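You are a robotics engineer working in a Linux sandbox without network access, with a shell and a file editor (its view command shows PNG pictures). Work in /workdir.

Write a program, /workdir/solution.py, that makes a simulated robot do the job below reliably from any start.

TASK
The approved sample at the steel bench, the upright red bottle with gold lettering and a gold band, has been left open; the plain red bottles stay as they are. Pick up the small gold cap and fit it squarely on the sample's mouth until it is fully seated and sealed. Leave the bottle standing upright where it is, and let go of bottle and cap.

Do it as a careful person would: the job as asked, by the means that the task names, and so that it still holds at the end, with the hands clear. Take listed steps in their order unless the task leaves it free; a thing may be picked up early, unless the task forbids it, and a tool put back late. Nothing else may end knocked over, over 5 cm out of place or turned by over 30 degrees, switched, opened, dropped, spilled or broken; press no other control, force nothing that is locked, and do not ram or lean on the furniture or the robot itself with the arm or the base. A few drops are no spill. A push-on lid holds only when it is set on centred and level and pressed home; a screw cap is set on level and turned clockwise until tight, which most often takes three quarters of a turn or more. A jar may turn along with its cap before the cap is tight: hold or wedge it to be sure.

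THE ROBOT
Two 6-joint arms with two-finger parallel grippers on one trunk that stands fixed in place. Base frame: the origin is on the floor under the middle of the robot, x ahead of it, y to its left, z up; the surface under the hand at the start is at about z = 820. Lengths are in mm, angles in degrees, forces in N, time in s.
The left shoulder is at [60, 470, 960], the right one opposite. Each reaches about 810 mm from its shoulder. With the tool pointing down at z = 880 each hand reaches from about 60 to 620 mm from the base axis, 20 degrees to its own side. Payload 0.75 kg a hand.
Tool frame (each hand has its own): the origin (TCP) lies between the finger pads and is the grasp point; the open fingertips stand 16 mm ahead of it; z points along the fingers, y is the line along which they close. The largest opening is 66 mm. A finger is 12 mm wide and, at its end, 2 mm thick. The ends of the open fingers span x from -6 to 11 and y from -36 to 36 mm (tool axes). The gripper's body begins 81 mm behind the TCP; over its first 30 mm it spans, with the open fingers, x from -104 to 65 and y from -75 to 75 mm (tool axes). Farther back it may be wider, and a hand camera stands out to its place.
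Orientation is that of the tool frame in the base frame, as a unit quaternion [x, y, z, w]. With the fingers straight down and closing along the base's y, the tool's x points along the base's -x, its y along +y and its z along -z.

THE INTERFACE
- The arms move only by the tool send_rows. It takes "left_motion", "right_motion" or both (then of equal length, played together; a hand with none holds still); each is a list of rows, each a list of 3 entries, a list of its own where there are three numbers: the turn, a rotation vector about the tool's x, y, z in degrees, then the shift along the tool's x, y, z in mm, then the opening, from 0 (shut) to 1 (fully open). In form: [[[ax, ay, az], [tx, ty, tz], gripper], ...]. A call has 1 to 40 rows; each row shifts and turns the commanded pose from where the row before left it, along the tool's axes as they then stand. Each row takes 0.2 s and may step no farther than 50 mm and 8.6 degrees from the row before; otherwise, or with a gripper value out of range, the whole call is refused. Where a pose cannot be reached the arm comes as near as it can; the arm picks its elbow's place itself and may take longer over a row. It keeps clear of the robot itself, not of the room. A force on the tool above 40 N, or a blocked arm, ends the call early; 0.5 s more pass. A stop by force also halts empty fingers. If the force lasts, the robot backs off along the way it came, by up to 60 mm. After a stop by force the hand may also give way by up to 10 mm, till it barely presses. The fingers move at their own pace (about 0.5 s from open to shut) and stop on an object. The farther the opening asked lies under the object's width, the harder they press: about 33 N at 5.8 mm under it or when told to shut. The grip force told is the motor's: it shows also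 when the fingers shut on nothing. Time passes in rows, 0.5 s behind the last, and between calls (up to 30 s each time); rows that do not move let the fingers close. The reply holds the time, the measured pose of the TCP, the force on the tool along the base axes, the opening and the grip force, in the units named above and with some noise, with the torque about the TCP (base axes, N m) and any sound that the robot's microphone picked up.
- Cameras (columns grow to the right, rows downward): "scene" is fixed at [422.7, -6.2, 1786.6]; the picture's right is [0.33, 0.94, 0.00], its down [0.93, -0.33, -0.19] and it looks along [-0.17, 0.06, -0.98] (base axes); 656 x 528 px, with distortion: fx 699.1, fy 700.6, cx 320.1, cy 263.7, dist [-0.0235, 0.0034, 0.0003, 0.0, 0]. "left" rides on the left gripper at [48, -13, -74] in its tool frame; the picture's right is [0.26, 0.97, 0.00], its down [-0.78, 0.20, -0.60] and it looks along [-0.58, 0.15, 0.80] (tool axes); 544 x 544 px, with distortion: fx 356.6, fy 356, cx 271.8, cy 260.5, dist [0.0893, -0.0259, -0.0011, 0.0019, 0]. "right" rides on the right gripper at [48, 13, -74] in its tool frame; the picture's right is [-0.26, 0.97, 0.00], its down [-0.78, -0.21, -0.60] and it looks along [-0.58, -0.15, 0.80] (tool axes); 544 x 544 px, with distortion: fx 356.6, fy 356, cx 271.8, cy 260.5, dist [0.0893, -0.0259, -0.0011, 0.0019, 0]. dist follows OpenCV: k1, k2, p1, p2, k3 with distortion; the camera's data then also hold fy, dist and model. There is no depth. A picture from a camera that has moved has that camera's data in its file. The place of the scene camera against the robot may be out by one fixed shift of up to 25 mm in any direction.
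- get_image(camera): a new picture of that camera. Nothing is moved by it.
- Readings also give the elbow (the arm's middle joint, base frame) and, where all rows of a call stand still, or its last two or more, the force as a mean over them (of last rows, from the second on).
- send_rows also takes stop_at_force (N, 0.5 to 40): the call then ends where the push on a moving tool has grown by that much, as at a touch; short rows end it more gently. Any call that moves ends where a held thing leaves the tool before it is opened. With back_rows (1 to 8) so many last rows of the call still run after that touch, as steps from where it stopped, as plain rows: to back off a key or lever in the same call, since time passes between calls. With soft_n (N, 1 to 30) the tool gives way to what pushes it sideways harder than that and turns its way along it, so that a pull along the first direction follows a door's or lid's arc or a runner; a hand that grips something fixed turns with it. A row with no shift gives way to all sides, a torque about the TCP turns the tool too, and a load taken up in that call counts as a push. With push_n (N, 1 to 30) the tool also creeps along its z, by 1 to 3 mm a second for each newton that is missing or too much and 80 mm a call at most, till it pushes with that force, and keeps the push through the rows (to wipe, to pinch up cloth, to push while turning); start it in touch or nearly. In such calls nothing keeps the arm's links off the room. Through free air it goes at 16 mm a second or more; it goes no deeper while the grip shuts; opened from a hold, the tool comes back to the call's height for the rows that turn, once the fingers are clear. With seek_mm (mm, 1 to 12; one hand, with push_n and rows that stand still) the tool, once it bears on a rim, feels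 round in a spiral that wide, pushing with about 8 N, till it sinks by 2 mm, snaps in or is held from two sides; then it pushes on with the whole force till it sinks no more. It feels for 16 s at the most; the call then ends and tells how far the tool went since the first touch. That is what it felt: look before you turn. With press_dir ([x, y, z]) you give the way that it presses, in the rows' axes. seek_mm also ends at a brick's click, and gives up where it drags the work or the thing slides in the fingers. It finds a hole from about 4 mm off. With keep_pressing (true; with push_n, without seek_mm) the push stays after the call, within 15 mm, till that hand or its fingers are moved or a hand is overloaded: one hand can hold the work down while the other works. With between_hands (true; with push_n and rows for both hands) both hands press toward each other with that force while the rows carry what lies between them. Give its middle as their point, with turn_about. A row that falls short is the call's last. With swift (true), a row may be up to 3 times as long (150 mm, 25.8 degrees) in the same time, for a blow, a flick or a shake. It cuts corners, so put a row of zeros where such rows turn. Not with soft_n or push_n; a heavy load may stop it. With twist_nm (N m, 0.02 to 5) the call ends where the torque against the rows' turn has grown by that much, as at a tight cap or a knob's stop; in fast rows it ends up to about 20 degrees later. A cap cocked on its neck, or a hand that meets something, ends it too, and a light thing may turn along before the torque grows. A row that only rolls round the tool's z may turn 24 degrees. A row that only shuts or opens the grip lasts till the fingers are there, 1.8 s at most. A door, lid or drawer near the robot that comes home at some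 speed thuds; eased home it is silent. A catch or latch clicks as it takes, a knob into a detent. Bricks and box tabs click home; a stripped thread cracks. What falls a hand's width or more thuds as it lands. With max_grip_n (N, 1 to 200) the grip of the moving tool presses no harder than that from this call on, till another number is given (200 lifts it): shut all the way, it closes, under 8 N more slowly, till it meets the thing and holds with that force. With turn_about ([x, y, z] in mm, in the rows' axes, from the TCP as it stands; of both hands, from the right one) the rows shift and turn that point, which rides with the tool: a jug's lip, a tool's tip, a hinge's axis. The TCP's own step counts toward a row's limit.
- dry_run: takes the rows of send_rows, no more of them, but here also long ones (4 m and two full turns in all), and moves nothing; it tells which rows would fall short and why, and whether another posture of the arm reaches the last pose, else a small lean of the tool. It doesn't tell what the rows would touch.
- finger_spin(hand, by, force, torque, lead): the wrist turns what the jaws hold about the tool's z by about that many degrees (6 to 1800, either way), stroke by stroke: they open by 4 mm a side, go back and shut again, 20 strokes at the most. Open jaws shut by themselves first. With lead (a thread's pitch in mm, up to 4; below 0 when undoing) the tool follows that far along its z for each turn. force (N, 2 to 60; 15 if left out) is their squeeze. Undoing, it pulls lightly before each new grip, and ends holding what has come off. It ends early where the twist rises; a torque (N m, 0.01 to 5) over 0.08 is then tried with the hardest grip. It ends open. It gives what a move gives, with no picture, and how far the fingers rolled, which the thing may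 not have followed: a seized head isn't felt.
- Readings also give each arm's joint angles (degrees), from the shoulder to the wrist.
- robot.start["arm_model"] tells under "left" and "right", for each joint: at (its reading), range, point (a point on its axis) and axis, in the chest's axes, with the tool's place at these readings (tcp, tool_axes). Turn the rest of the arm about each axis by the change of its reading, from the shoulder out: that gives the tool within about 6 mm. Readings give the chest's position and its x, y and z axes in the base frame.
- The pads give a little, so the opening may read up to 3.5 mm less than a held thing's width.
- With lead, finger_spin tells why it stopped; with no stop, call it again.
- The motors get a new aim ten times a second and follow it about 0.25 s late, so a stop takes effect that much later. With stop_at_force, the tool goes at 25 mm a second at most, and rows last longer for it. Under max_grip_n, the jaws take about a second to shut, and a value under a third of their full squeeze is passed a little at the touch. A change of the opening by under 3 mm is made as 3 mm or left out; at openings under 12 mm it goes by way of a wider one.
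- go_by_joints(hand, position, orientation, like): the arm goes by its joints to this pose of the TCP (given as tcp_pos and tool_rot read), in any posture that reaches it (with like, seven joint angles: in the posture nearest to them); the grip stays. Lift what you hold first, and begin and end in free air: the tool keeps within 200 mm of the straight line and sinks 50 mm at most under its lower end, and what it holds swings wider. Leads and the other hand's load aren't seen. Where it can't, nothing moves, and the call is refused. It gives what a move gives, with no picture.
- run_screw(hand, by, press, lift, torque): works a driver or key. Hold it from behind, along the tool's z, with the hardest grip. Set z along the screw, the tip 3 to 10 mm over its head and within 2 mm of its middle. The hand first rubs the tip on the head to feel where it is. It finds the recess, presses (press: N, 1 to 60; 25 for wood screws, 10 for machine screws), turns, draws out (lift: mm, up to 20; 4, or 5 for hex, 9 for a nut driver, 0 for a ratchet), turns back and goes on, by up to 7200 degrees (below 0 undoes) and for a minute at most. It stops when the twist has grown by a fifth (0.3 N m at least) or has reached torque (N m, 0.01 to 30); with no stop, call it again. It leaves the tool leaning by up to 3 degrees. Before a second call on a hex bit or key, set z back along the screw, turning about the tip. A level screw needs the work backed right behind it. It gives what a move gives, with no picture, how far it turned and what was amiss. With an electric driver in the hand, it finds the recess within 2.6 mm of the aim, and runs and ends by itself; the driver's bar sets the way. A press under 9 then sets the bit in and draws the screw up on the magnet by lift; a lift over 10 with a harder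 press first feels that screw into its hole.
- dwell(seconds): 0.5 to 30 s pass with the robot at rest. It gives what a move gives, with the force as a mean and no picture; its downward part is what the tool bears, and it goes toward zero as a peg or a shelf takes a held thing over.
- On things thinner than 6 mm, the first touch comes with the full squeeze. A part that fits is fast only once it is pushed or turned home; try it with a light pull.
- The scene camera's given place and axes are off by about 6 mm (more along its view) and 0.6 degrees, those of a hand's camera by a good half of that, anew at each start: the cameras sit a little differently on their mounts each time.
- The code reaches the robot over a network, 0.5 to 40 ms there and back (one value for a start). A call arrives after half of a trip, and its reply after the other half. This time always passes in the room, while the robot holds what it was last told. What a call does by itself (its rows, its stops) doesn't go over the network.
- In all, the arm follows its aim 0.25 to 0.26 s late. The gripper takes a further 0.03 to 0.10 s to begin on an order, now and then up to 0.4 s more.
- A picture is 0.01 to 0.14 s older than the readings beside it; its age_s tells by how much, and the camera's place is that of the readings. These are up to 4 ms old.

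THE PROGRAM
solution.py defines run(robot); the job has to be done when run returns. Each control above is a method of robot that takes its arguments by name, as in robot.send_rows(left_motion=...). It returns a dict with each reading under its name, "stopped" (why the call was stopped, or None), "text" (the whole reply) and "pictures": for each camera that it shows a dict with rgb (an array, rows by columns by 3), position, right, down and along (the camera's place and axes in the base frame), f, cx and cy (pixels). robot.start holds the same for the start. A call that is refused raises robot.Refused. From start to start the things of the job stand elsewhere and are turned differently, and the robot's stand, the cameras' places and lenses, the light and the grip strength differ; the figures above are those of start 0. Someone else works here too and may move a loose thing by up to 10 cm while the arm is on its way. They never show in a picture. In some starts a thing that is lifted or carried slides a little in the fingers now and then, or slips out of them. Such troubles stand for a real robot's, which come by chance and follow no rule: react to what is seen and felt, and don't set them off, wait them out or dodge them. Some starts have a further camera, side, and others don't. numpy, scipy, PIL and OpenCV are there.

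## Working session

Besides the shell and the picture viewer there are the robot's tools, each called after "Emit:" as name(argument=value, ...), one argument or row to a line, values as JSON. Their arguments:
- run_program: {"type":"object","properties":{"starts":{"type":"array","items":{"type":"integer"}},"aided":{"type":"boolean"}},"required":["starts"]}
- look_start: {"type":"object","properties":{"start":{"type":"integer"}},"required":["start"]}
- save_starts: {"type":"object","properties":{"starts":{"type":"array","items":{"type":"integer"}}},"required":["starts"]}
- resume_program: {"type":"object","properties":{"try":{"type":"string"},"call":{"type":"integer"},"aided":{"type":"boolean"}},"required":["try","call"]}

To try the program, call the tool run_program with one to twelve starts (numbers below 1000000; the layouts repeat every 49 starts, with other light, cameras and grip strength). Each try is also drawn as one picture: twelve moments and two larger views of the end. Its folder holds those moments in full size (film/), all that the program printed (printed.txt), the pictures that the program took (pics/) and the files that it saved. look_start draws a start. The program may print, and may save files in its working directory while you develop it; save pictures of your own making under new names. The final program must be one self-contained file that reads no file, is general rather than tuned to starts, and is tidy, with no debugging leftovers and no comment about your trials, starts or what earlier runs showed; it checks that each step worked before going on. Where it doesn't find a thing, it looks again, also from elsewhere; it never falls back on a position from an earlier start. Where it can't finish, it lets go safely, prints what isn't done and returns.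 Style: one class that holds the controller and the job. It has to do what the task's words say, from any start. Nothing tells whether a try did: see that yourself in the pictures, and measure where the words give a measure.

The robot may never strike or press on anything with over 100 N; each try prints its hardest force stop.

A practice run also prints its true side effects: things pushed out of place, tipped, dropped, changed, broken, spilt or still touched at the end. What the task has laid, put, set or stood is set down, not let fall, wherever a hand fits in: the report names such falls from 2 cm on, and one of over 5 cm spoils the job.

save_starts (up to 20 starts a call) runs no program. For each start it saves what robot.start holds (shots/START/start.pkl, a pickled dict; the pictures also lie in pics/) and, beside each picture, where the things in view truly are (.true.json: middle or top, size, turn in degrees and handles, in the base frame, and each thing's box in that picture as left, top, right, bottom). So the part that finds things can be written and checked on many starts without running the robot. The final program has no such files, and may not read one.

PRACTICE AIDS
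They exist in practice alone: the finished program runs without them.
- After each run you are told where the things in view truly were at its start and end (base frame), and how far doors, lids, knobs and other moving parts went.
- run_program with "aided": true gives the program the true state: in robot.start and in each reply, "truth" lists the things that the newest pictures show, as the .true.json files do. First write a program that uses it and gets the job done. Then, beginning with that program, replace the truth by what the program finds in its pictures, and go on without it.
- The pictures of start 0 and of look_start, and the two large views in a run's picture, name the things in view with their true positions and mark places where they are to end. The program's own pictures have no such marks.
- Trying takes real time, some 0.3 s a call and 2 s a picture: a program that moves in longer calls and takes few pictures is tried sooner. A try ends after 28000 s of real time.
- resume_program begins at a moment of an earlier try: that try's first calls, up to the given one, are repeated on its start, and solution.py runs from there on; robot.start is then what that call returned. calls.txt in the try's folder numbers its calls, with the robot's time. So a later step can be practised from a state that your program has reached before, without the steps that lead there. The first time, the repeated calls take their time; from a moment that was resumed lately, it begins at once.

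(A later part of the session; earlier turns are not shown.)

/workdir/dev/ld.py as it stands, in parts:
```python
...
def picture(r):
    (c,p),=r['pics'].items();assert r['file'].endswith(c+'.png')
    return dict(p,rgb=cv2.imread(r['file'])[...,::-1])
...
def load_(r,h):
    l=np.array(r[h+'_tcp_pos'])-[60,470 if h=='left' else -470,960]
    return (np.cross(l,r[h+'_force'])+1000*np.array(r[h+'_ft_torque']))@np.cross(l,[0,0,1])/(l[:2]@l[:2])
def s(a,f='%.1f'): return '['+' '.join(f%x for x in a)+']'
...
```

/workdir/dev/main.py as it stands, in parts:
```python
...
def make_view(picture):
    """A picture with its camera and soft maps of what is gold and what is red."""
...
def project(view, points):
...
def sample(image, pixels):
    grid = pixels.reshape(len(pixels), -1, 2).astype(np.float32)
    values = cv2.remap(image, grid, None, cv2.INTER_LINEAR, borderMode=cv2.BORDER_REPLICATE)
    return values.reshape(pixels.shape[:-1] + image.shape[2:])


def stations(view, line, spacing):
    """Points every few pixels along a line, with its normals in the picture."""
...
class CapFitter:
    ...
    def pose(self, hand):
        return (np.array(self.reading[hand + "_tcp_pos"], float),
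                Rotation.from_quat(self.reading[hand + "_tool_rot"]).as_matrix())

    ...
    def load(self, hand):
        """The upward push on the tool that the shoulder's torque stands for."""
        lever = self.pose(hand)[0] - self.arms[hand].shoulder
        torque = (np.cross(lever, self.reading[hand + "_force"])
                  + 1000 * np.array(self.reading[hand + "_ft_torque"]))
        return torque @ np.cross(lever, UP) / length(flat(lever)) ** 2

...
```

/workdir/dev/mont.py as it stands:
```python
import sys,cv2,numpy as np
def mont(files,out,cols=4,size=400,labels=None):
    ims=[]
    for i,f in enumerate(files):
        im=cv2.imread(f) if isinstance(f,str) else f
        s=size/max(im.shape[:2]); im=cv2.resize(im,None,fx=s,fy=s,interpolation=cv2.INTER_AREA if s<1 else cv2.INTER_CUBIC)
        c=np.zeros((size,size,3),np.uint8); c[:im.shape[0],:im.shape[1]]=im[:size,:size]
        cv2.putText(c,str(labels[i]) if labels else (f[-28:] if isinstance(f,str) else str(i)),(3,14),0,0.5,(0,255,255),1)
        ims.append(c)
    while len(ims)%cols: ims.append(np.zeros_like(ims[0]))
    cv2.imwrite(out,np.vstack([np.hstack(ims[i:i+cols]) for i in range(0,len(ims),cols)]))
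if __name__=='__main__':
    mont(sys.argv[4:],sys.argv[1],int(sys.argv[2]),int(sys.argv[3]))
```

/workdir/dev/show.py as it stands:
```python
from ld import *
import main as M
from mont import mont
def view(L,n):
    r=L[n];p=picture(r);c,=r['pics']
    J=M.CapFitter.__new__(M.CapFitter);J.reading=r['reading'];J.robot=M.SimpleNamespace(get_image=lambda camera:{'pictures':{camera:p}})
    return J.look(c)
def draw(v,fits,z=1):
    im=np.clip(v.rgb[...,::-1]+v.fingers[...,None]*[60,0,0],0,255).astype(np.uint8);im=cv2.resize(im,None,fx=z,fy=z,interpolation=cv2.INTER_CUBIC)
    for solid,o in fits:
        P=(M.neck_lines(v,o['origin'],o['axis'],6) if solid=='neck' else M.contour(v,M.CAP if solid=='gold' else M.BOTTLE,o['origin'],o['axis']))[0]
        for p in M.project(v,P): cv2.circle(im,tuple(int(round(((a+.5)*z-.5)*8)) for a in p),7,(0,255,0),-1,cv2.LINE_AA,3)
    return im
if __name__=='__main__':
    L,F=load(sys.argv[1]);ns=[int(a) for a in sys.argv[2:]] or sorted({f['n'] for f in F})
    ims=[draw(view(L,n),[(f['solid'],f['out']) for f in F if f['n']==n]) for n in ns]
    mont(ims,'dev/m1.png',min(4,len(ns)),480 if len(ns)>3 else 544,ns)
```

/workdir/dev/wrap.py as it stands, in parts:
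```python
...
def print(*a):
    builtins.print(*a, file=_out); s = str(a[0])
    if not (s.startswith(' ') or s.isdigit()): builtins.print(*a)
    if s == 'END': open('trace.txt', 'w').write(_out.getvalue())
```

```bash
cd /workdir; cat > dev/pk.py <<'E'
from ld import *
import main as M
for run in sorted(sum([glob.glob('runs/'+a) for a in sys.argv[1:]],[])):
    try: L,F=load(run)
    except Exception: continue
    for i,r in enumerate(L):
        if r['tag'].startswith('set_opening<pick'):
            h=r['hand'];pose=lambda q:(np.array(q[h+'_tcp_pos']),M.Rotation.from_quat(q[h+'_tool_rot']).as_matrix())
            p,A=pose(L[i-1]);p2,_=pose(r)
            j=i-1
            while L[j]['tag']!='pic': j-=1
            f=max([f for f in F if f['n']==j],key=lambda f:f['out']['support'])['out']
            a=f['axis']@A
            held=next((g for g in F if g['n']>i and g['by']=='see_held_cap'),None)
            hr=''
            if held and held['n']<i+4:
                q,Q=pose(L[held['n']]['reading']);hr='rim'+s((held['out']['origin']-q)@Q)
            d=np.array(r['cap']['centre'])-L[i-1]['cap']['centre'] if r['cap'] else np.zeros(3)
            print(run[5:].ljust(12),h[0],'lean %.0f true %.0f roll %.0f'%(np.degrees(np.arccos(-A[2,2])),np.degrees(np.arccos(-a[2])),np.degrees(a[1])),'moves',i-1-j,'h %.1f'%(p-f['origin'])[2],'L%.0f'%load_(L[i-1],h),'tcp',s((p2-p)@A),'cap',s(d@A),hr)
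E
python3 dev/pk.py '016*' '017*'; python3 dev/ld.py runs/017_start33 1 30 | grep -v ' 0\.[012][0-9]$' | cut -c1-200
```

```text
016_start16  l lean 55 true 56 roll -1 moves 3 h 21.2 L-10 tcp [-1.1 -1.2 0.2] cap [-1.2 0.7 -0.0] rim[17.3 2.0 11.7]
016_start17  l lean 40 true 39 roll 5 moves 1 h 21.9 L0 tcp [-0.7 -0.0 0.9] cap [-2.4 -0.2 -0.6] 
016_start17  r lean 42 true 43 roll -1 moves 1 h 22.7 L-2 tcp [0.1 -1.0 -0.2] cap [-0.7 -6.4 -0.7] rim[15.6 -5.0 16.7]
016_start18  l lean 55 true 54 roll 1 moves 1 h 22.0 L3 tcp [0.0 0.2 0.1] cap [-1.0 5.6 -0.3] rim[18.3 3.0 12.2]
016_start19  l lean 40 true 40 roll -1 moves 1 h 23.0 L-0 tcp [-0.1 0.6 0.7] cap [-1.7 -0.1 0.1] 
016_start19  r lean 42 true 40 roll 0 moves 1 h 24.4 L1 tcp [-0.7 -5.8 1.0] cap [-0.5 -5.6 -0.9] rim[18.4 -0.3 16.5]
016_start20  l lean 52 true 51 roll 3 moves 1 h 22.4 L2 tcp [-0.4 -0.5 0.3] cap [-0.9 1.4 -0.5] rim[18.0 1.2 13.2]
016_start20  l lean 52 true 51 roll 3 moves 1 h 22.2 L2 tcp [0.4 0.1 0.1] cap [-0.9 1.4 -0.5] rim[17.3 1.0 13.3]
016_start21  l lean 40 true 40 roll -2 moves 1 h 22.0 L-0 tcp [-1.1 0.3 0.8] cap [-0.8 -5.7 -0.6] 
016_start21  r lean 46 true 44 roll 2 moves 2 h 22.7 L4 tcp [-0.1 -0.3 0.1] cap [-1.0 -2.2 -0.4] rim[17.1 -1.4 16.0]
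016_start22  l lean 48 true 46 roll -0 moves 1 h 22.1 L3 tcp [-1.0 1.1 -0.1] cap [-0.9 -3.6 -0.5] rim[17.9 -4.4 13.4]
016_start23  l lean 55 true 56 roll -1 moves 1 h 22.4 L3 tcp [0.2 0.9 0.4] cap [-0.9 -2.8 -0.5] rim[17.4 -3.1 11.8]
016_start24  l lean 55 true 54 roll 1 moves 1 h 21.8 L2 tcp [-0.2 0.1 0.2] cap [-0.8 -1.4 -0.6] rim[18.6 0.1 12.0]
016_start31  l lean 40 true 38 roll 3 moves 1 h 23.1 L-0 tcp [0.2 0.6 1.1] cap [-0.6 -0.0 -0.8] 
016_start31  r lean 40 true 39 roll 3 moves 1 h 23.3 L1 tcp [0.1 -0.3 0.2] cap [0.5 -4.8 -1.7] rim[16.5 -3.8 15.8]
016_start32  l lean 40 true 38 roll -6 moves 1 h 21.2 L1 tcp [-0.4 0.2 0.4] cap [-0.6 1.4 -0.8] 
016_start32  r lean 40 true 41 roll -4 moves 1 h 21.6 L1 tcp [-2.0 -0.8 0.8] cap [-1.1 0.8 -0.4] rim[13.3 0.9 16.7]
016_start5   l lean 40 true 41 roll 7 moves 1 h 22.7 L-1 tcp [-0.2 -0.3 1.0] cap [-1.2 0.7 -0.3] 
016_start5   r lean 40 true 41 roll -3 moves 2 h 21.4 L-1 tcp [0.4 -0.6 0.3] cap [-0.6 -0.0 -0.8] rim[13.8 0.9 14.4]
017_start20  l lean 52 true 52 roll 3 moves 1 h 23.0 L2 tcp [-0.0 -0.4 0.2] cap [-0.8 0.0 -0.6] rim[18.4 1.1 13.3]
017_start27  l lean 50 true 51 roll 2 moves 1 h 21.0 L2 tcp [-1.3 -0.5 0.1] cap [-0.9 -10.0 -0.4] rim[18.6 -7.5 14.3]
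017_start28  l lean 40 true 39 roll 1 moves 1 h 22.9 L0 tcp [-0.5 -0.1 0.9] cap [-0.3 -3.6 -1.0] rim[23.6 -2.7 27.8]
017_start29  l lean 53 true 53 roll 4 moves 5 h 26.2 L12 tcp [1.5 -10.4 0.5] cap [1.3 -12.3 -3.0] rim[22.4 -2.7 11.0]
017_start30  l lean 40 true 39 roll 1 moves 1 h 23.1 L-1 tcp [-0.7 0.2 0.3] cap [-0.6 -7.6 -0.8] rim[16.6 -6.2 16.4]
017_start33  l lean 42 true 41 roll -2 moves 1 h 22.6 L1 tcp [-2.1 -0.5 1.0] cap [-0.7 1.4 -0.7] 
017_start33  l lean 42 true 41 roll -1 moves 1 h 22.7 L1 tcp [-1.6 -0.4 0.8] cap [-1.2 2.1 -0.2] rim[16.6 3.1 16.1]
017_start34  l lean 46 true 47 roll -0 moves 1 h 22.5 L1 tcp [-1.0 -1.4 1.1] cap [-1.4 -3.0 -0.0] rim[16.4 -3.7 13.9]
017_start35  l lean 54 true 55 roll 1 moves 1 h 23.4 L1 tcp [0.3 -0.2 0.5] cap [-0.3 -4.2 -1.3] rim[19.5 -2.9 10.4]
017_start36  l lean 40 true 40 roll 1 moves 1 h 22.0 L1 tcp [-0.6 0.3 0.6] cap [-0.9 1.4 -0.5] rim[14.6 -0.1 15.8]
017_start38  l lean 55 true 52 roll 0 moves 1 h 22.6 L4 tcp [-1.3 -0.5 0.1] cap [-0.8 0.0 -0.6] rim[21.1 -0.7 11.7]
017_start39  l lean 55 true 55 roll -1 moves 1 h 21.8 L3 tcp [0.2 0.0 0.2] cap [-0.8 -0.0 -0.6] rim[17.9 2.2 11.4]
017_start81  l lean 40 true 38 roll -6 moves 1 h 21.9 L-1 tcp [0.1 -0.1 0.1] cap [-0.7 2.1 -2.0] 
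017_start81  r lean 44 true 44 roll -4 moves 1 h 21.2 L1 tcp [-0.2 -0.1 -0.1] cap [-0.6 -1.4 -0.8] 
017_start81  r lean 40 true 41 roll -4 moves 1 h 22.7 L-1 tcp [-2.8 -0.3 0.3] cap [-1.9 -0.6 -1.0] rim[13.9 -0.7 17.7]
1 l Jmove<travel [232.8 265.1 1145.4] F[7 -10 12] L2 w66 lag[-0.1 -1.5 0.5 0.2 -0.6 0.1] T[60.0 200.0 -226.5] 0 0
2 r Jmove<travel [232.0 -264.2 1145.0] F[7 10 10] L1 w66 lag[-0.3 -1.6 0.4 -0.5 -0.6 0.5] T[60.0 200.0 -226.5] 0 0
4 r move<travel [228.7 -160.1 1095.7] F[1 -1 8] L7 w66 lag[0.5 0.0 -0.1 0.0 -0.2 -0.3] T[60.0 200.0 -226.5] 0 0
   5 r red [346.2 -30.8 1043.0] ax[-4.7 3.0] 0.74
   capped False square False lettering 0.161
7 r move<travel [234.3 -262.8 1145.0] F[0 2 -8] L-9 w66 lag[0.0 -1.9 0.2 -0.2 -0.4 0.2] T[60.0 200.0 -226.5] 0 0
8 l move<travel [268.3 246.2 902.2] F[1 -2 9] L8 w66 lag[-0.5 0.5 0.1 -0.5 -0.7 0.3] T[60.0 200.0 -226.5] 0 0
   9 l gold [400.2 146.7 823.9] ax[-1.5 0.5] 0.90
10 l Jmove<approach [358.8 183.3 879.7] F[-10 9 4] L0 w66 lag[0.1 -0.0 -0.8 -0.1 -0.5 0.2] T[60.0 200.0 -226.5] 0 0
   11 l gold [405.2 154.1 823.2] ax[-2.0 -0.1] 0.86
12 l Jmove<approach [390.6 166.3 857.1] F[-11 8 5] L1 w66 lag[0.4 0.0 -1.1 0.4 -0.1 -0.5] T[60.0 200.0 -226.5] 0 0
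   13 l gold [402.6 153.1 822.7] ax[-1.8 0.1] 0.83
14 l Jmove<pick [401.8 152.3 845.3] F[-10 8 5] L1 w66 lag[-0.2 -0.0 -1.1 -0.1 -0.1 -0.0] T[60.0 200.0 -226.5] 0 0
15 l set_opening<pick [403.1 150.4 846.0] F[-7 5 5] L2 w35 lag[-0.1 -0.2 -0.6 0.2 -0.1 -0.1] T[61.0 201.0 -225.5] 0 0
16 l Jmove<travel [403.7 153.0 901.2] F[-2 -1 -10] L-10 w35 lag[0.2 -2.1 -0.7 -0.1 -0.0 -0.2] T[62.0 204.0 -170.5] 0 0
17 l Jmove<set_down [408.0 157.1 865.5] F[4 -3 7] L7 w35 lag[-0.1 -0.0 0.2 0.1 -0.6 -0.1] T[64.0 204.0 -206.5] 0 0
18 l Jmove<set_down [403.7 150.6 865.3] F[-10 9 1] L-0 w35 lag[-0.1 -0.2 -0.8 0.1 -0.0 -0.0] T[59.0 198.0 -206.5] 0 0
19 l Jlower<set_down [403.4 150.6 863.1] F[4 -2 7] L7 w35 lag[0.0 -0.2 -0.0 0.2 0.2 -0.1] T[59.0 198.0 -208.5] 0 0
20 l Jlower<set_down [402.7 151.4 859.3] F[3 -1 6] L6 w35 lag[0.1 -0.2 0.1 0.3 -0.4 -0.2] T[59.0 199.0 -212.5] 1 0
21 l Jlower<set_down [403.6 150.4 856.5] F[4 -2 7] L7 w35 lag[0.3 -0.2 0.3 0.1 -0.6 -0.2] T[60.0 199.0 -215.5] 0 0
22 l Jlower<set_down [404.0 151.5 854.4] F[3 -2 7] L7 w35 lag[0.2 -0.0 -0.0 -0.2 -0.1 -0.2] T[61.0 200.0 -217.5] 1 0
23 l Jlower<set_down [404.2 151.1 851.2] F[4 -3 7] L7 w35 lag[0.2 -0.1 0.1 -0.2 -0.1 -0.2] T[61.0 200.0 -220.5] 1 0
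24 l Jlower<set_down [403.9 151.4 848.2] F[3 -4 6] L7 w35 lag[0.2 -0.1 0.0 -0.1 -0.2 -0.2] T[61.0 201.0 -223.5] 1 0
25 l Jlower<set_down [404.4 151.0 845.9] F[3 -2 8] L8 w35 lag[0.2 -0.1 0.1 -0.2 -0.1 -0.1] T[62.0 200.0 -225.5] 0 0
26 l Jlower<set_down [405.3 150.6 845.8] F[-1 -2 10] L9 w35 lag[0.2 0.2 0.1 -0.0 0.1 -0.0] T[63.0 200.0 -225.5] 0 0
27 l Jlower<set_down [405.2 150.3 845.7] F[-1 -1 14] L12 w35 lag[0.1 0.5 0.1 0.1 0.3 0.2] T[63.0 200.0 -226.5] 0 0
28 l Jlower<set_down [405.4 150.3 845.6] F[1 -2 16] L15 w35 lag[0.1 0.8 0.2 -0.1 0.4 0.3] T[63.0 200.0 -226.5] 0 0
29 l Jlet_go<set_down [405.5 150.4 845.8] F[-5 4 -1] L-1 w35 lag[-0.0 -1.0 -0.4 0.0 0.0 -0.2] T[63.0 200.0 -225.5] 0 0
```

```bash
cd /workdir; python3 dev/show.py runs/017_start81 61 115 120; python3 dev/ld.py runs/017_start35 38 99 | grep -v ' 0\.[012][0-9]$' | grep -v 'move<' | cut -c1-200
```

```text
38 l lower<dip [443.9 -37.2 1049.6] F[1 -3 6] L5 w33 lag[0.0 -0.3 -0.0 -0.2 -0.3 0.1] T[1.0 0.0 -10.5] 1 0
39 l lower<dip [443.8 -37.1 1045.7] F[0 -2 5] L4 w33 lag[0.0 -0.4 0.1 -0.1 -0.5 0.1] T[1.0 0.0 -14.5] 1 0
40 l lower<dip [444.0 -37.4 1043.1] F[1 -4 7] L6 w33 lag[0.1 -0.4 0.1 -0.1 -0.4 -0.0] T[1.0 0.0 -16.5] 1 0
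41 l lower<dip [443.6 -36.9 1039.5] F[2 -3 7] L6 w33 lag[0.0 -0.3 -0.3 -0.1 0.1 0.1] T[1.0 0.0 -20.5] 1 0
42 l lower<dip [443.9 -37.2 1038.9] F[1 -3 7] L6 w33 lag[-0.0 -0.2 -0.0 -0.1 -0.2 0.2] T[1.0 0.0 -21.5] 1 0
43 l lower<dip [444.0 -38.0 1038.4] F[-4 4 4] L5 w33 lag[0.0 -0.2 0.1 -0.1 0.1 0.1] T[0.0 -1.0 -21.5] 1 0
44 l lower<dip [443.9 -38.2 1038.3] F[-2 2 6] L7 w33 lag[0.1 -0.1 0.3 -0.2 0.3 0.1] T[1.0 -1.0 -21.5] 1 0
   45 l gold [439.9 -37.5 1016.3] ax[1.4 -1.2] 0.81
46 l bear_down<set_on [443.9 -38.1 1038.3] F[3 -3 11] L10 w33 lag[0.0 0.3 0.2 -0.0 0.2 -0.2] T[0.0 -1.0 -21.5] 1 0
47 l bear_down<set_on [443.5 -37.5 1038.1] F[0 -0 10] L11 w33 lag[0.0 1.1 0.3 0.1 1.0 -0.2] T[1.0 0.0 -21.5] 1 0
48 l bear_down<set_on [443.0 -36.8 1036.8] F[1 0 14] L15 w33 lag[0.0 1.7 0.5 -0.2 1.4 -0.2] T[0.0 0.0 -22.5] 0 0 heard: snap
49 l let_go<set_on [442.7 -37.2 1036.6] F[4 -5 2] L1 w33 lag[0.1 -1.2 -0.3 -0.0 -0.3 -0.2] T[0.0 0.0 -22.5] 0 0
50 l set_opening<let_go [442.9 -37.1 1036.6] F[-2 4 -3] L-2 w66 lag[0.1 -1.2 -0.3 -0.0 -0.3 -0.2] T[0.0 0.0 -22.5] 0 0
   57 r red [439.4 -23.6 1046.0] ax[1.3 -0.8] 0.59
   57 r gold [435.1 -24.8 1022.3] ax[0.8 -1.0] 0.83
   57 r gold [434.0 -25.7 1023.1] ax[0.8 -1.1] 0.84
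   capped True square False lettering 0.146
   58 r gold [434.0 -25.7 1023.0] ax[0.7 -1.1] 0.84
   60 r gold [438.5 -30.1 1024.3] ax[0.3 -0.5] 0.88
   62 r gold [439.0 -30.8 1024.3] ax[0.5 -0.5] 0.87
63 r set_opening<press_on_top [425.1 -43.6 1080.3] F[-11 -12 -7] L-3 w0 lag[-0.3 -0.1 -0.9 -0.2 -0.2 0.4] T[0.0 0.0 -22.5] 0 0
65 r lower<press_on_top [436.5 -35.5 1075.6] F[4 2 8] L6 w0 lag[0.1 -0.1 -0.0 0.0 -0.3 -0.0] T[0.0 0.0 -22.5] 0 0
66 r lower<press_on_top [436.0 -36.2 1069.3] F[-5 -7 -0] L1 w0 lag[0.1 -0.3 -0.2 0.0 -0.4 -0.1] T[0.0 0.0 -22.5] 0 0
67 r lower<press_on_top [436.3 -35.2 1070.0] F[2 2 8] L6 w0 lag[0.1 -0.3 0.3 0.0 -0.6 0.2] T[0.0 0.0 -22.5] 0 0
68 r lower<press_on_top [436.8 -34.3 1068.8] F[8 8 14] L11 w0 lag[0.1 -0.3 0.2 0.0 0.1 0.1] T[1.0 1.0 -22.5] 0 0
69 r lower<press_on_top [436.8 -34.2 1068.8] F[8 8 11] L10 w0 lag[0.1 -0.3 0.6 -0.0 0.3 0.3] T[1.0 0.0 -22.5] 0 0
70 r press_on_top<advance [436.9 -34.4 1068.9] F[-5 -7 -0] L1 w0 lag[-0.0 -0.7 -0.5 0.1 -0.2 0.2] T[1.0 1.0 -22.5] 0 0
72 r set_opening<press_on_top [435.5 -34.2 1085.1] F[-7 -7 -9] L-6 w66 lag[-0.2 -1.9 -0.5 -0.2 -0.3 0.2] T[0.0 0.0 -22.5] 0 0
   77 r red [438.8 -24.6 1046.7] ax[1.3 -1.1] 0.61
   77 r gold [435.2 -24.7 1022.2] ax[0.7 -1.1] 0.85
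   77 r gold [434.6 -25.2 1022.6] ax[0.8 -1.0] 0.85
   capped True square False lettering 0.144
   78 r gold [434.5 -25.4 1022.7] ax[0.6 -0.9] 0.85
   80 r gold [438.3 -30.4 1024.3] ax[0.3 -0.5] 0.88
   82 r gold [438.9 -30.6 1024.7] ax[0.5 -0.5] 0.87
83 r set_opening<press_on_top [425.8 -44.4 1079.9] F[-12 -12 -7] L-3 w0 lag[-0.3 -0.2 -1.0 -0.1 -0.1 0.4] T[0.0 0.0 -22.5] 0 0
85 r lower<press_on_top [435.4 -36.0 1073.7] F[4 3 8] L6 w0 lag[-0.1 -0.2 -0.3 -0.1 -0.3 0.2] T[0.0 0.0 -22.5] 0 0
86 r lower<press_on_top [435.8 -35.6 1073.1] F[2 1 7] L6 w0 lag[-0.0 -0.2 0.2 -0.2 -0.7 0.1] T[0.0 0.0 -22.5] 0 0
87 r lower<press_on_top [435.9 -35.6 1070.1] F[4 2 8] L7 w0 lag[0.0 -0.2 0.2 -0.2 -0.6 0.1] T[0.0 0.0 -22.5] 0 0
88 r lower<press_on_top [436.4 -35.0 1069.1] F[8 8 13] L10 w0 lag[0.0 -0.1 0.1 -0.1 -0.0 0.2] T[0.0 0.0 -22.5] 0 0
89 r lower<press_on_top [436.7 -34.7 1068.9] F[2 1 8] L8 w0 lag[0.1 -0.0 0.3 -0.2 0.3 0.3] T[0.0 0.0 -22.5] 0 0
90 r lower<press_on_top [436.1 -35.5 1068.8] F[11 10 16] L13 w0 lag[0.1 0.2 0.3 -0.2 0.5 0.3] T[0.0 1.0 -22.5] 0 0
91 r press_on_top<advance [436.3 -35.6 1069.0] F[-4 -7 -3] L-2 w0 lag[-0.0 -0.9 -0.4 -0.1 -0.3 0.1] T[0.0 1.0 -22.5] 0 0
93 r set_opening<press_on_top [433.7 -33.8 1089.9] F[-2 0 -5] L-4 w66 lag[-0.1 -1.7 -0.7 -0.1 -0.3 -0.0] T[0.0 0.0 -22.5] 0 0
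   98 r red [438.8 -23.9 1046.3] ax[1.2 -1.1] 0.61
   98 r gold [435.3 -24.4 1022.4] ax[0.6 -1.0] 0.85
   98 r gold [434.5 -25.0 1022.9] ax[0.6 -1.0] 0.84
   capped True square True lettering 0.143
```

View /workdir/dev/m1.png

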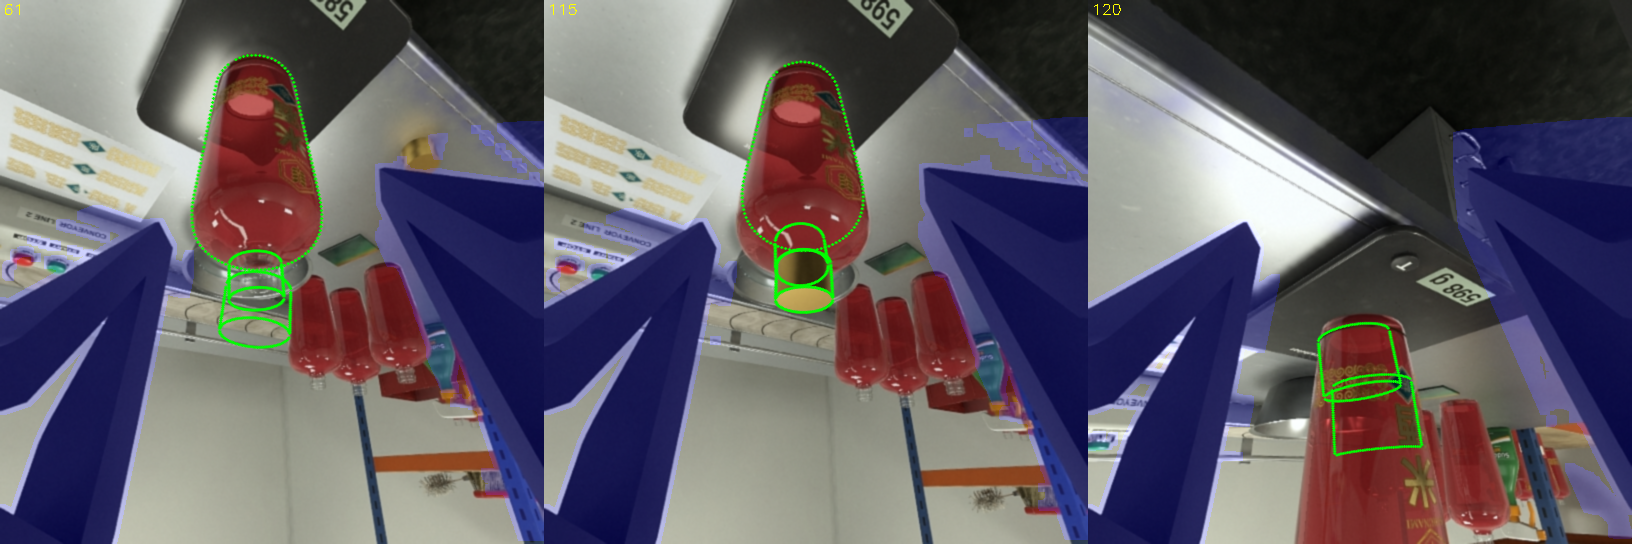

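```bash
cd /workdir; cat > dev/fg.py <<'E'
from ld import *
import main as M
from mont import mont
def gather(pats):
    out=[]
    for run in sorted(sum([glob.glob('runs/'+a) for a in pats],[])):
        try: L,F=load(run)
        except Exception: continue
        for h in M.HANDS:
            pose=lambda q:(np.array(q[h+'_tcp_pos']),M.Rotation.from_quat(q[h+'_tool_rot']).as_matrix())
            pics=[dict(L[0]['pics'][h],rgb=cv2.imread(run+'/pics/000_%s.png'%h)[...,::-1])];rim=None;npick=None
            for r in L[1:]:
                if r['tag']=='pic' and h in r['pics'] and r['reading'][h+'_gripper_width']>65 and len(pics)<8: pics.append(picture(r))
                if r['tag'].startswith('set_opening<pick') and r['hand']==h and npick is None: npick=len(pics)
            held=next((g for g in F if g['cam']==h and g['by']=='see_held_cap'),None)
            if held: q,Q=pose(L[held['n']]['reading']);rim=(held['out']['origin']+20*held['out']['axis']-q)@Q
            p,A=pose(L[0]);c=pics[0]
            cam=dict(c,position=(c['position']-p)@A,right=c['right']@A,down=c['down']@A,along=c['along']@A)
            out.append(dict(run=run[5:],hand=h,cam=cam,rgbs=[x['rgb'] for x in pics],rim=rim,npick=npick))
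    return out
if __name__=='__main__':
    D=gather(['015*','016*','017*']);pickle.dump(D,open('/tmp/fg.pkl','wb'))
    ims=[];lab=[]
    for d in D:
        if d['npick'] and d['run'] in('017_start27','017_start29','016_start17','017_start33','015_start2','015_start13','016_start5') and len(ims)<8:
            g=np.mean([np.log(x.mean(2)+20) for x in d['rgbs'][:d['npick']]],0)
            ims.append(cv2.cvtColor(np.clip((g-3)*100,0,255).astype(np.uint8),cv2.COLOR_GRAY2BGR));lab.append(d['run']+d['hand'][0]);print(d['run'],d['hand'],d['cam']['position'],d['cam']['f'],d['cam']['cx'],d['cam']['cy'])
    mont(ims,'dev/m1.png',4,480,lab)
E
python3 dev/fg.py
```

```text
015_start13 left [ 47.7 -13.7 -73.5] 356.6 271.8 260.5
015_start2 left [ 47.9 -13.6 -73.9] 356.6 271.8 260.5
016_start17 left [ 47.9 -13.8 -74.2] 356.6 271.8 260.5
016_start17 right [ 49.5  13.3 -73.7] 356.6 271.8 260.5
016_start5 left [ 48.2 -13.5 -73.9] 356.6 271.8 260.5
016_start5 right [ 49.3  13.4 -73.7] 356.6 271.8 260.5
017_start27 left [ 48.2 -13.9 -73.9] 356.6 271.8 260.5
017_start29 left [ 49.  -14.2 -73.2] 356.6 271.8 260.5
```

View /workdir/dev/m1.png

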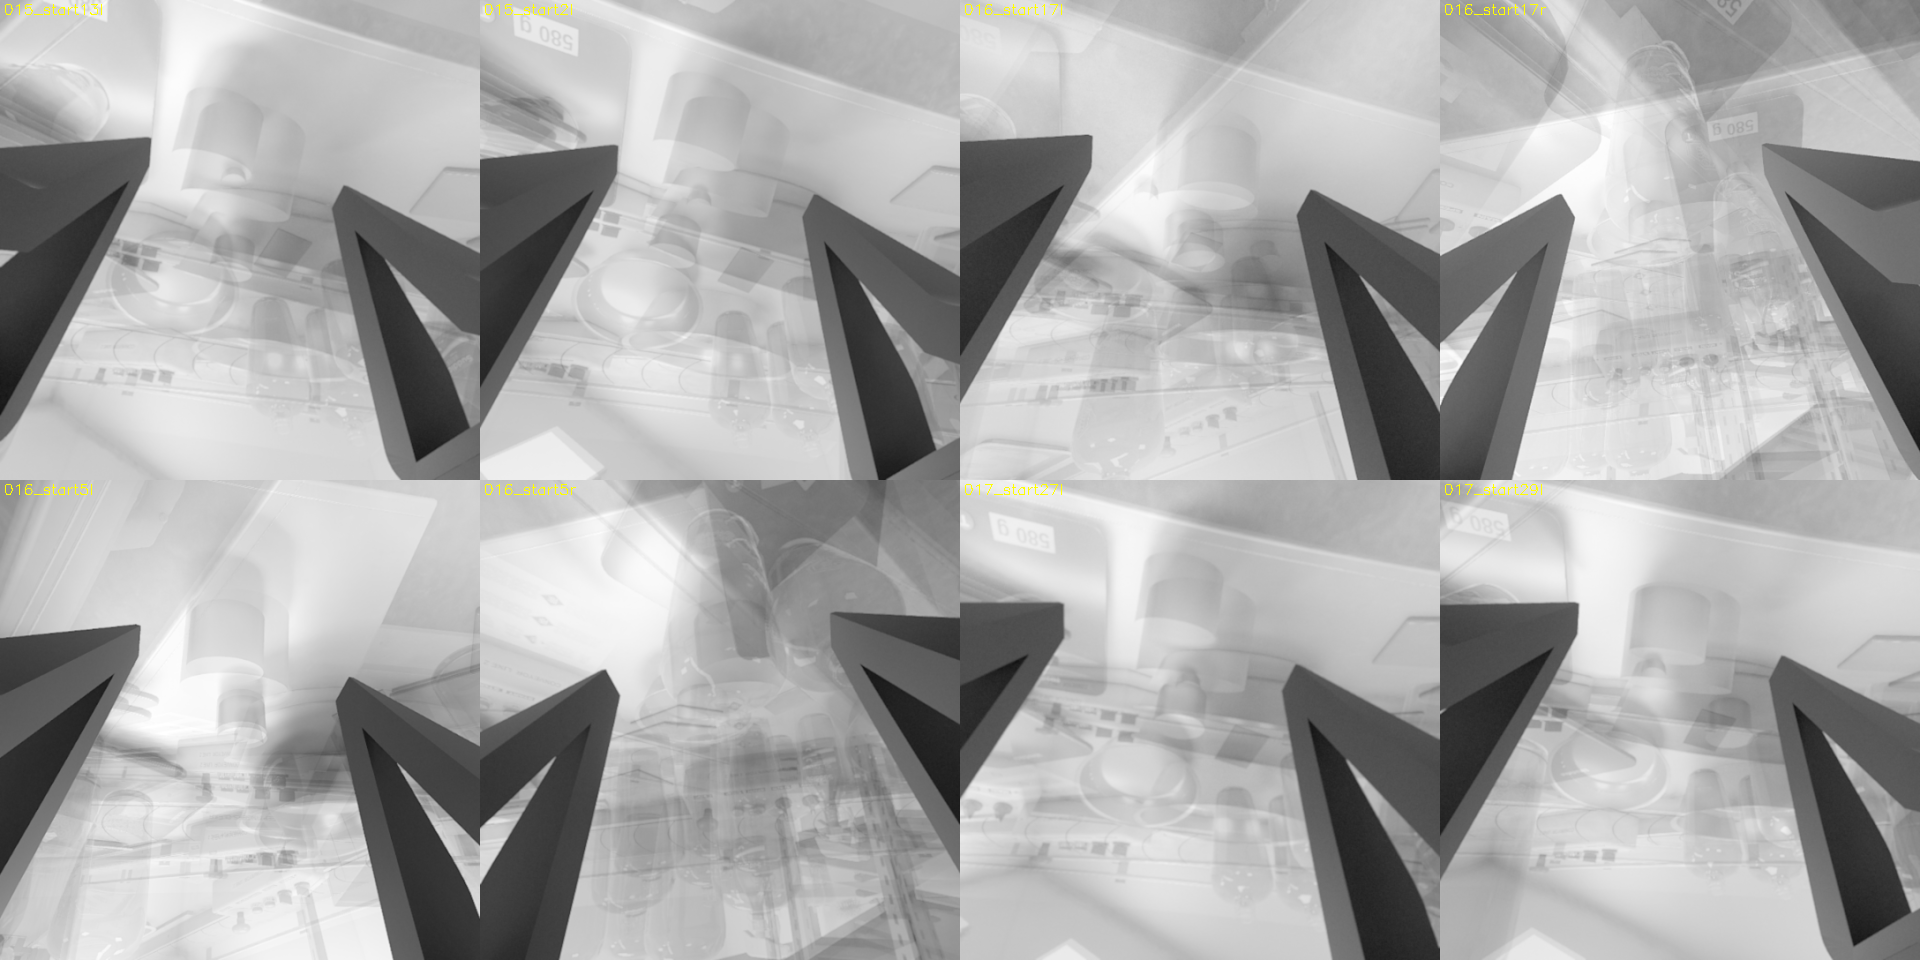

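```bash
cd /workdir; cat > dev/fg2.py <<'E'
from ld import *
import main as M
from scipy.optimize import minimize
from itertools import product
D=[d for d in pickle.load(open('/tmp/fg.pkl','rb')) if len(d['rgbs'])>2]
seen=set();D=[d for d in D[::-1] if (k:=(d['run'][4:],d['hand'])) not in seen and not seen.add(k)]
def lines(v,m):
    a,b,c,d,e,f=m
    P=np.array([(a,e,-14),(b,33,16),(c,33,16),(d,f,-14)],float)
    parts=[M.stations(v,(P*(1,s,1))[::s],4) for s in(1,-1)]
    return [np.concatenate(p) for p in zip(*parts)]
def score(v,g,pts,nr,sh,gaps=(1.2,)):
    px=M.project(v,pts+sh[:,None])
    return sum(np.tanh(2*(M.sample(g,px+k*nr)-M.sample(g,px-k*nr))*SG) for k in gaps).mean(1)/len(gaps)
def search(v,g,m):
    pts,nr=lines(v,m);best=np.zeros(3)
    for span,n,gaps in((16,17,(3,7)),(2.5,7,(1.2,3)),(.8,7,(1.2,)),(.3,5,(1.2,))):
        sh=best+np.array(list(product(np.linspace(-span,span,n),repeat=3)))@v.axes.T
        sc=score(v,g,pts,nr,sh,gaps);best=sh[sc.argmax()]
    return best,sc.max()
for d in D:
    d['v']=M.make_view(d['cam']);d['g']=np.mean([np.log(x.mean(2)+20) for x in d['rgbs']],0).astype(np.float32);d['gb']=cv2.GaussianBlur(d['g'],(0,0),2.0)
m=np.array([-11,-6,6,15,33,33.])
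SG=-1
for it in range(4):
    for d in D: d['sh'],d['sc']=search(d['v'],d['g'],m)
    S=np.array([d['sh'] for d in D]);print(m,'mean',S.mean(0),'sd',S.std(0),np.mean([d['sc'] for d in D]))
    def cost(m): return -np.mean([score(d['v'],d['gb'],*lines(d['v'],m),d['sh'][None])[0] for d in D[::2]])
    if it<3:
        m=minimize(cost,m,method='Powell',options=dict(xtol=.05,ftol=1e-3,maxfev=250)).x
        m[:4]+=S[:,0].mean()
for d in D: print(d['run'],d['hand'][0],d['sh'],'%.2f'%d['sc'],'' if d['rim'] is None else (d['rim'],d['rim']-d['sh']))
E
time python3 dev/fg2.py
```

```text
[-11.  -6.   6.  15.  33.  33.] mean [0.8 6.8 3.3] sd [12.   9.7 11.4] 0.09513576
[-9.1 -5.4  6.8 15.6 32.9 33.1] mean [1.5 6.4 4.5] sd [12.8  9.8 10.6] 0.09680514
[-7.4 -3.8  8.4 17.  32.9 33.1] mean [3.6 7.6 6.4] sd [11.6  9.8 10.2] 0.09984419
[-3.5 -0.3 12.  20.5 32.9 33.1] mean [3.2 9.4 6. ] sd [ 9.9  8.9 11.3] 0.106644005
017_start81 r [-12.8   6.7  -3.7] 0.11 (array([ 0.9, -2.1,  2.5]), array([13.7, -8.8,  6.2]))
017_start81 l [ 9.6 11.9 14.9] 0.10 
017_start39 r [ 7.3 13.2  5. ] 0.11 
017_start39 l [ 7.9 14.8 11.6] 0.11 (array([ 1.8,  1.8, -0.4]), array([ -6.1, -13. , -12. ]))
017_start38 r [ 8.1 11.3  0.4] 0.12 
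017_start38 l [18.7  3.6 -4.6] 0.08 (array([ 5.3, -0.5, -0.5]), array([-13.4,  -4.1,   4. ]))
017_start36 r [-11.9  10.8 -10.7] 0.17 
017_start36 l [-7.9 17.7  1.4] 0.09 (array([1.7, 0.5, 0.5]), array([  9.7, -17.2,  -0.9]))
017_start35 r [11.1 13.   4.3] 0.10 
017_start35 l [16.5  8.   3.8] 0.09 (array([ 3.3, -2.7, -1.3]), array([-13.3, -10.7,  -5. ]))
017_start34 r [12.9 14.9 10.5] 0.11 
017_start34 l [ 1.7 13.5 23.1] 0.09 (array([ 1.8, -3.7,  0.3]), array([  0. , -17.2, -22.8]))
017_start33 r [-13.8   8.9  -9. ] 0.11 
017_start33 l [ 5.6 13.  23.8] 0.08 (array([3.5, 2.7, 1. ]), array([ -2.1, -10.3, -22.8]))
017_start30 r [-12.4  12.7  -4.1] 0.13 
017_start30 l [ 0.8  9.3 -8.6] 0.10 (array([ 3.8, -5.9,  1.1]), array([  3. , -15.2,   9.7]))
017_start29 r [18.4  1.8  3.7] 0.10 
017_start29 l [ 9.8 13.6 13.2] 0.09 (array([ 6.7, -1.9, -1.4]), array([ -3. , -15.5, -14.7]))
017_start28 r [ 2.1 -9.8 17.3] 0.10 
017_start28 l [-2.1 12.5 -7.4] 0.09 (array([10.7, -2.8, 12.5]), array([ 12.8, -15.3,  19.9]))
017_start27 r [12.9 14.  -0.7] 0.12 
017_start27 l [-13.2  20.9  -2.5] 0.10 (array([ 3.1, -7.6,  1.6]), array([ 16.2, -28.5,   4.1]))
017_start20 r [-7.5 13.6 -8.9] 0.09 
017_start20 l [ 6.7 15.6 16.8] 0.09 (array([2.9, 2. , 0.7]), array([ -3.8, -13.6, -16.1]))
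016_start5 r [  6.1 -11.7  19.6] 0.10 (array([ 0.8,  0.3, -0.8]), array([ -5.3,  12.1, -20.4]))
016_start5 l [10.1 14.6 -5.2] 0.09 
016_start32 r [  7.3 -15.5  18.3] 0.13 (array([ 0.4, -0.2,  1.4]), array([ -6.9,  15.3, -16.9]))
016_start32 l [ 9.  12.1 14.1] 0.09 
016_start31 r [-10.1   5.   -6.9] 0.11 (array([ 4. , -3.2,  0.2]), array([14. , -8.2,  7. ]))
016_start31 l [-2.6  8.4 17.9] 0.15 
016_start24 r [ 9.8 18.9  6.8] 0.12 
016_start24 l [ 5.1 15.9 20.3] 0.11 (array([ 2.7,  0.3, -0.2]), array([ -2.4, -15.6, -20.4]))
016_start23 r [16.7  1.9  5.1] 0.09 
016_start23 l [13.9 14.  12.8] 0.11 (array([ 1. , -3.4,  0.3]), array([-12.9, -17.4, -12.5]))
016_start22 r [ 8.2 13.6 14. ] 0.12 
016_start22 l [ 8.3 11.9 23.6] 0.08 (array([ 3.7, -4.5, -0.8]), array([ -4.6, -16.4, -24.4]))
016_start21 r [ 9.2 16.9  0.6] 0.10 (array([ 3.4, -0.7,  1.4]), array([ -5.8, -17.6,   0.8]))
016_start21 l [ 0.2 14.3 19.8] 0.12 
016_start19 r [-17.6  -1.5   1.4] 0.10 (array([ 5.5, -0.4,  1.3]), array([23. ,  1.1, -0.2]))
016_start19 l [-2.8 17.6  1. ] 0.13 
016_start18 r [14.9 14.3  1.2] 0.14 
016_start18 l [ 8.  15.2 19.1] 0.10 (array([2.2, 3.2, 0.4]), array([ -5.8, -12. , -18.7]))
016_start17 r [ -9.7   6.6 -18.3] 0.10 (array([ 2. , -5.5,  2. ]), array([ 11.7, -12.1,  20.3]))
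016_start17 l [  1.4  11.  -10. ] 0.10 
016_start16 r [ -0.2 -17.1  -3.8] 0.12 
016_start16 l [ 8.2 15.2 19.1] 0.13 (array([0.8, 1.3, 0.4]), array([ -7.4, -13.9, -18.8]))
015_start9 r [21.5  6.9 -1.5] 0.08 (array([ 1. , -0.4,  2.3]), array([-20.5,  -7.3,   3.7]))
015_start9 l [  1.8 -17.3  19. ] 0.09 
015_start2 r [-12.8  11.2  -9. ] 0.10 
015_start2 l [ 4.  14.4 22.8] 0.10 (array([ 3.6, -1.4,  0.7]), array([ -0.4, -15.8, -22.1]))
015_start13 r [-12.5  14.1  -0.5] 0.14 
015_start13 l [ 2.7 14.1 21.5] 0.10 (array([3.5, 1.6, 1.4]), array([  0.8, -12.5, -20.1]))
real	0m32.382s
user	0m30.573s
sys	0m3.644s
```

```bash
cd /workdir; sed -i 's/^SG=-1/SG=1/; s/^for d in D: print(d\[.run.\].*/for d in D:\n    if d["rim"] is not None: print(d["run"],d["hand"][0],s(d["sh"]),"%.2f"%d["sc"],s(d["rim"]-d["sh"]))\nprint(min(d["sc"] for d in D))/' dev/fg2.py; python3 dev/fg2.py
```

```text
[-11.  -6.   6.  15.  33.  33.] mean [ 3.6 -0.8 -1.5] sd [2.7 2.6 3.8] 0.5825649
[-7.5 -2.   8.8 15.8 33.1 45.3] mean [-0.1 -0.7 -0.9] sd [2.8 2.6 3.9] 0.6977818
[-7.2 -1.9  9.  15.4 33.  45.3] mean [-0.1 -0.8 -0.7] sd [2.8 2.6 3.8] 0.75833976
[-7.1 -1.8  8.9 15.3 33.  45.3] mean [-0.1 -0.8 -0.3] sd [2.7 2.5 3.8] 0.76480323
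017_start81 r [-4.1 -1.4 4.8] 0.80 [5.0 -0.8 -2.3]
017_start39 l [-4.0 1.8 3.5] 0.82 [5.8 -0.0 -3.9]
017_start38 l [-2.6 -0.2 -4.8] 0.82 [7.9 -0.2 4.2]
017_start36 l [-3.0 -0.5 0.1] 0.82 [4.7 1.0 0.5]
017_start35 l [-0.7 -3.3 2.6] 0.77 [3.9 0.6 -3.9]
017_start34 l [-0.0 -4.4 -1.5] 0.77 [1.8 0.7 1.8]
017_start33 l [-0.9 2.6 2.2] 0.79 [4.4 0.1 -1.2]
017_start30 l [3.4 -6.2 -3.9] 0.90 [0.3 0.4 5.0]
017_start29 l [2.4 -2.5 6.1] 0.76 [4.3 0.6 -7.5]
017_start28 l [0.0 -2.8 -4.1] 0.84 [10.7 -0.0 16.6]
017_start27 l [3.7 -8.7 -7.1] 0.69 [-0.6 1.1 8.8]
017_start20 l [-4.4 1.3 -1.9] 0.71 [7.3 0.7 2.7]
016_start5 r [3.9 0.8 -5.4] 0.76 [-3.1 -0.4 4.6]
016_start32 r [0.2 0.5 -0.1] 0.80 [0.3 -0.7 1.5]
016_start31 r [-2.0 -3.3 5.0] 0.78 [6.0 0.1 -4.8]
016_start24 l [-1.4 -0.8 -0.1] 0.63 [4.2 1.1 -0.1]
016_start23 l [-3.9 -4.6 2.7] 0.61 [4.8 1.2 -2.4]
016_start22 l [1.8 -5.2 -7.4] 0.74 [2.0 0.7 6.7]
016_start21 r [1.4 -0.4 -2.6] 0.76 [2.0 -0.3 4.1]
016_start19 r [1.5 0.3 6.2] 0.76 [4.0 -0.7 -4.9]
016_start18 l [2.2 2.4 -1.4] 0.64 [-0.0 0.8 1.7]
016_start17 r [-0.0 -4.7 1.2] 0.74 [2.0 -0.7 0.8]
016_start16 l [0.6 1.1 -1.3] 0.76 [0.2 0.3 1.7]
015_start9 r [4.2 0.1 -3.5] 0.78 [-3.1 -0.5 5.8]
015_start2 l [-4.9 -1.9 3.8] 0.76 [8.5 0.5 -3.1]
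015_start13 l [-3.1 1.7 7.8] 0.77 [6.6 -0.1 -6.4]
0.6068917
```

```bash
cd /workdir; python3 - <<'E'
s=open('dev/fg2.py').read()
s=s.replace('a,b,c,d,e,f=m','a,b,c,d,e,f=m').replace('[(a,e,-14),(b,33,16),(c,33,16),(d,f,-14)]','[(a,33,-14),(b,33,16),(c,33,16),(c,e,16),(d,f,-14)]').replace('[-11,-6,6,15,33,33.]','[-7.1,-1.8,8.9,15.3,35.3,45.3]').replace('range(4)','range(7)').replace('it<3','it<6').replace("(0,0),2.0","(0,0),1.2")
s=s[:s.index('for d in D:\n    if d["rim"]')]+'''
print(np.std([(d['rim']-d['sh'])[1] for d in D if d['rim'] is not None]),min(d['sc'] for d in D))
for k in (1,2,3):
    e=[np.linalg.norm(search(d['v'],np.mean([np.log(x.mean(2)+20) for x in d['rgbs'][:k]],0).astype(np.float32),m)[0]-d['sh']) for d in D];print(k,np.sort(e)[[len(e)//2,-4,-3,-2,-1]])
'''
open('dev/fg2.py','w').write(s)
E
python3 dev/fg2.py
```

```text
[-7.1 -1.8  8.9 15.3 35.3 45.3] mean [-0.3 -0.8 -0.7] sd [2.8 2.6 3.8] 0.7253624
[-7.4 -1.7  8.4 15.1 34.7 45.9] mean [-0.1 -0.8 -0.4] sd [2.8 2.5 3.7] 0.7681936
[-7.5 -1.6  8.3 14.9 34.8 46.1] mean [-0.1 -0.8 -0.1] sd [2.8 2.5 3.7] 0.77638376
[-7.4 -1.6  8.2 14.8 34.8 46.1] mean [-0.  -0.8 -0. ] sd [2.8 2.5 3.7] 0.7795715
[-7.4 -1.6  8.2 14.8 34.8 46.1] mean [-0.  -0.8  0. ] sd [2.8 2.5 3.7] 0.7780541
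[-7.4 -1.6  8.2 14.7 34.8 46.1] mean [-0.  -0.8  0.1] sd [2.8 2.5 3.7] 0.7788293
[-7.4 -1.6  8.2 14.7 34.8 46.1] mean [-0.  -0.8  0.1] sd [2.8 2.5 3.7] 0.7778028
0.5364511544823333 0.61153144
1 [0.2 1.6 1.6 1.8 3.2]
2 [0.1 0.6 1.  1.4 1.7]
3 [0.  0.9 1.  1.4 1.7]
```

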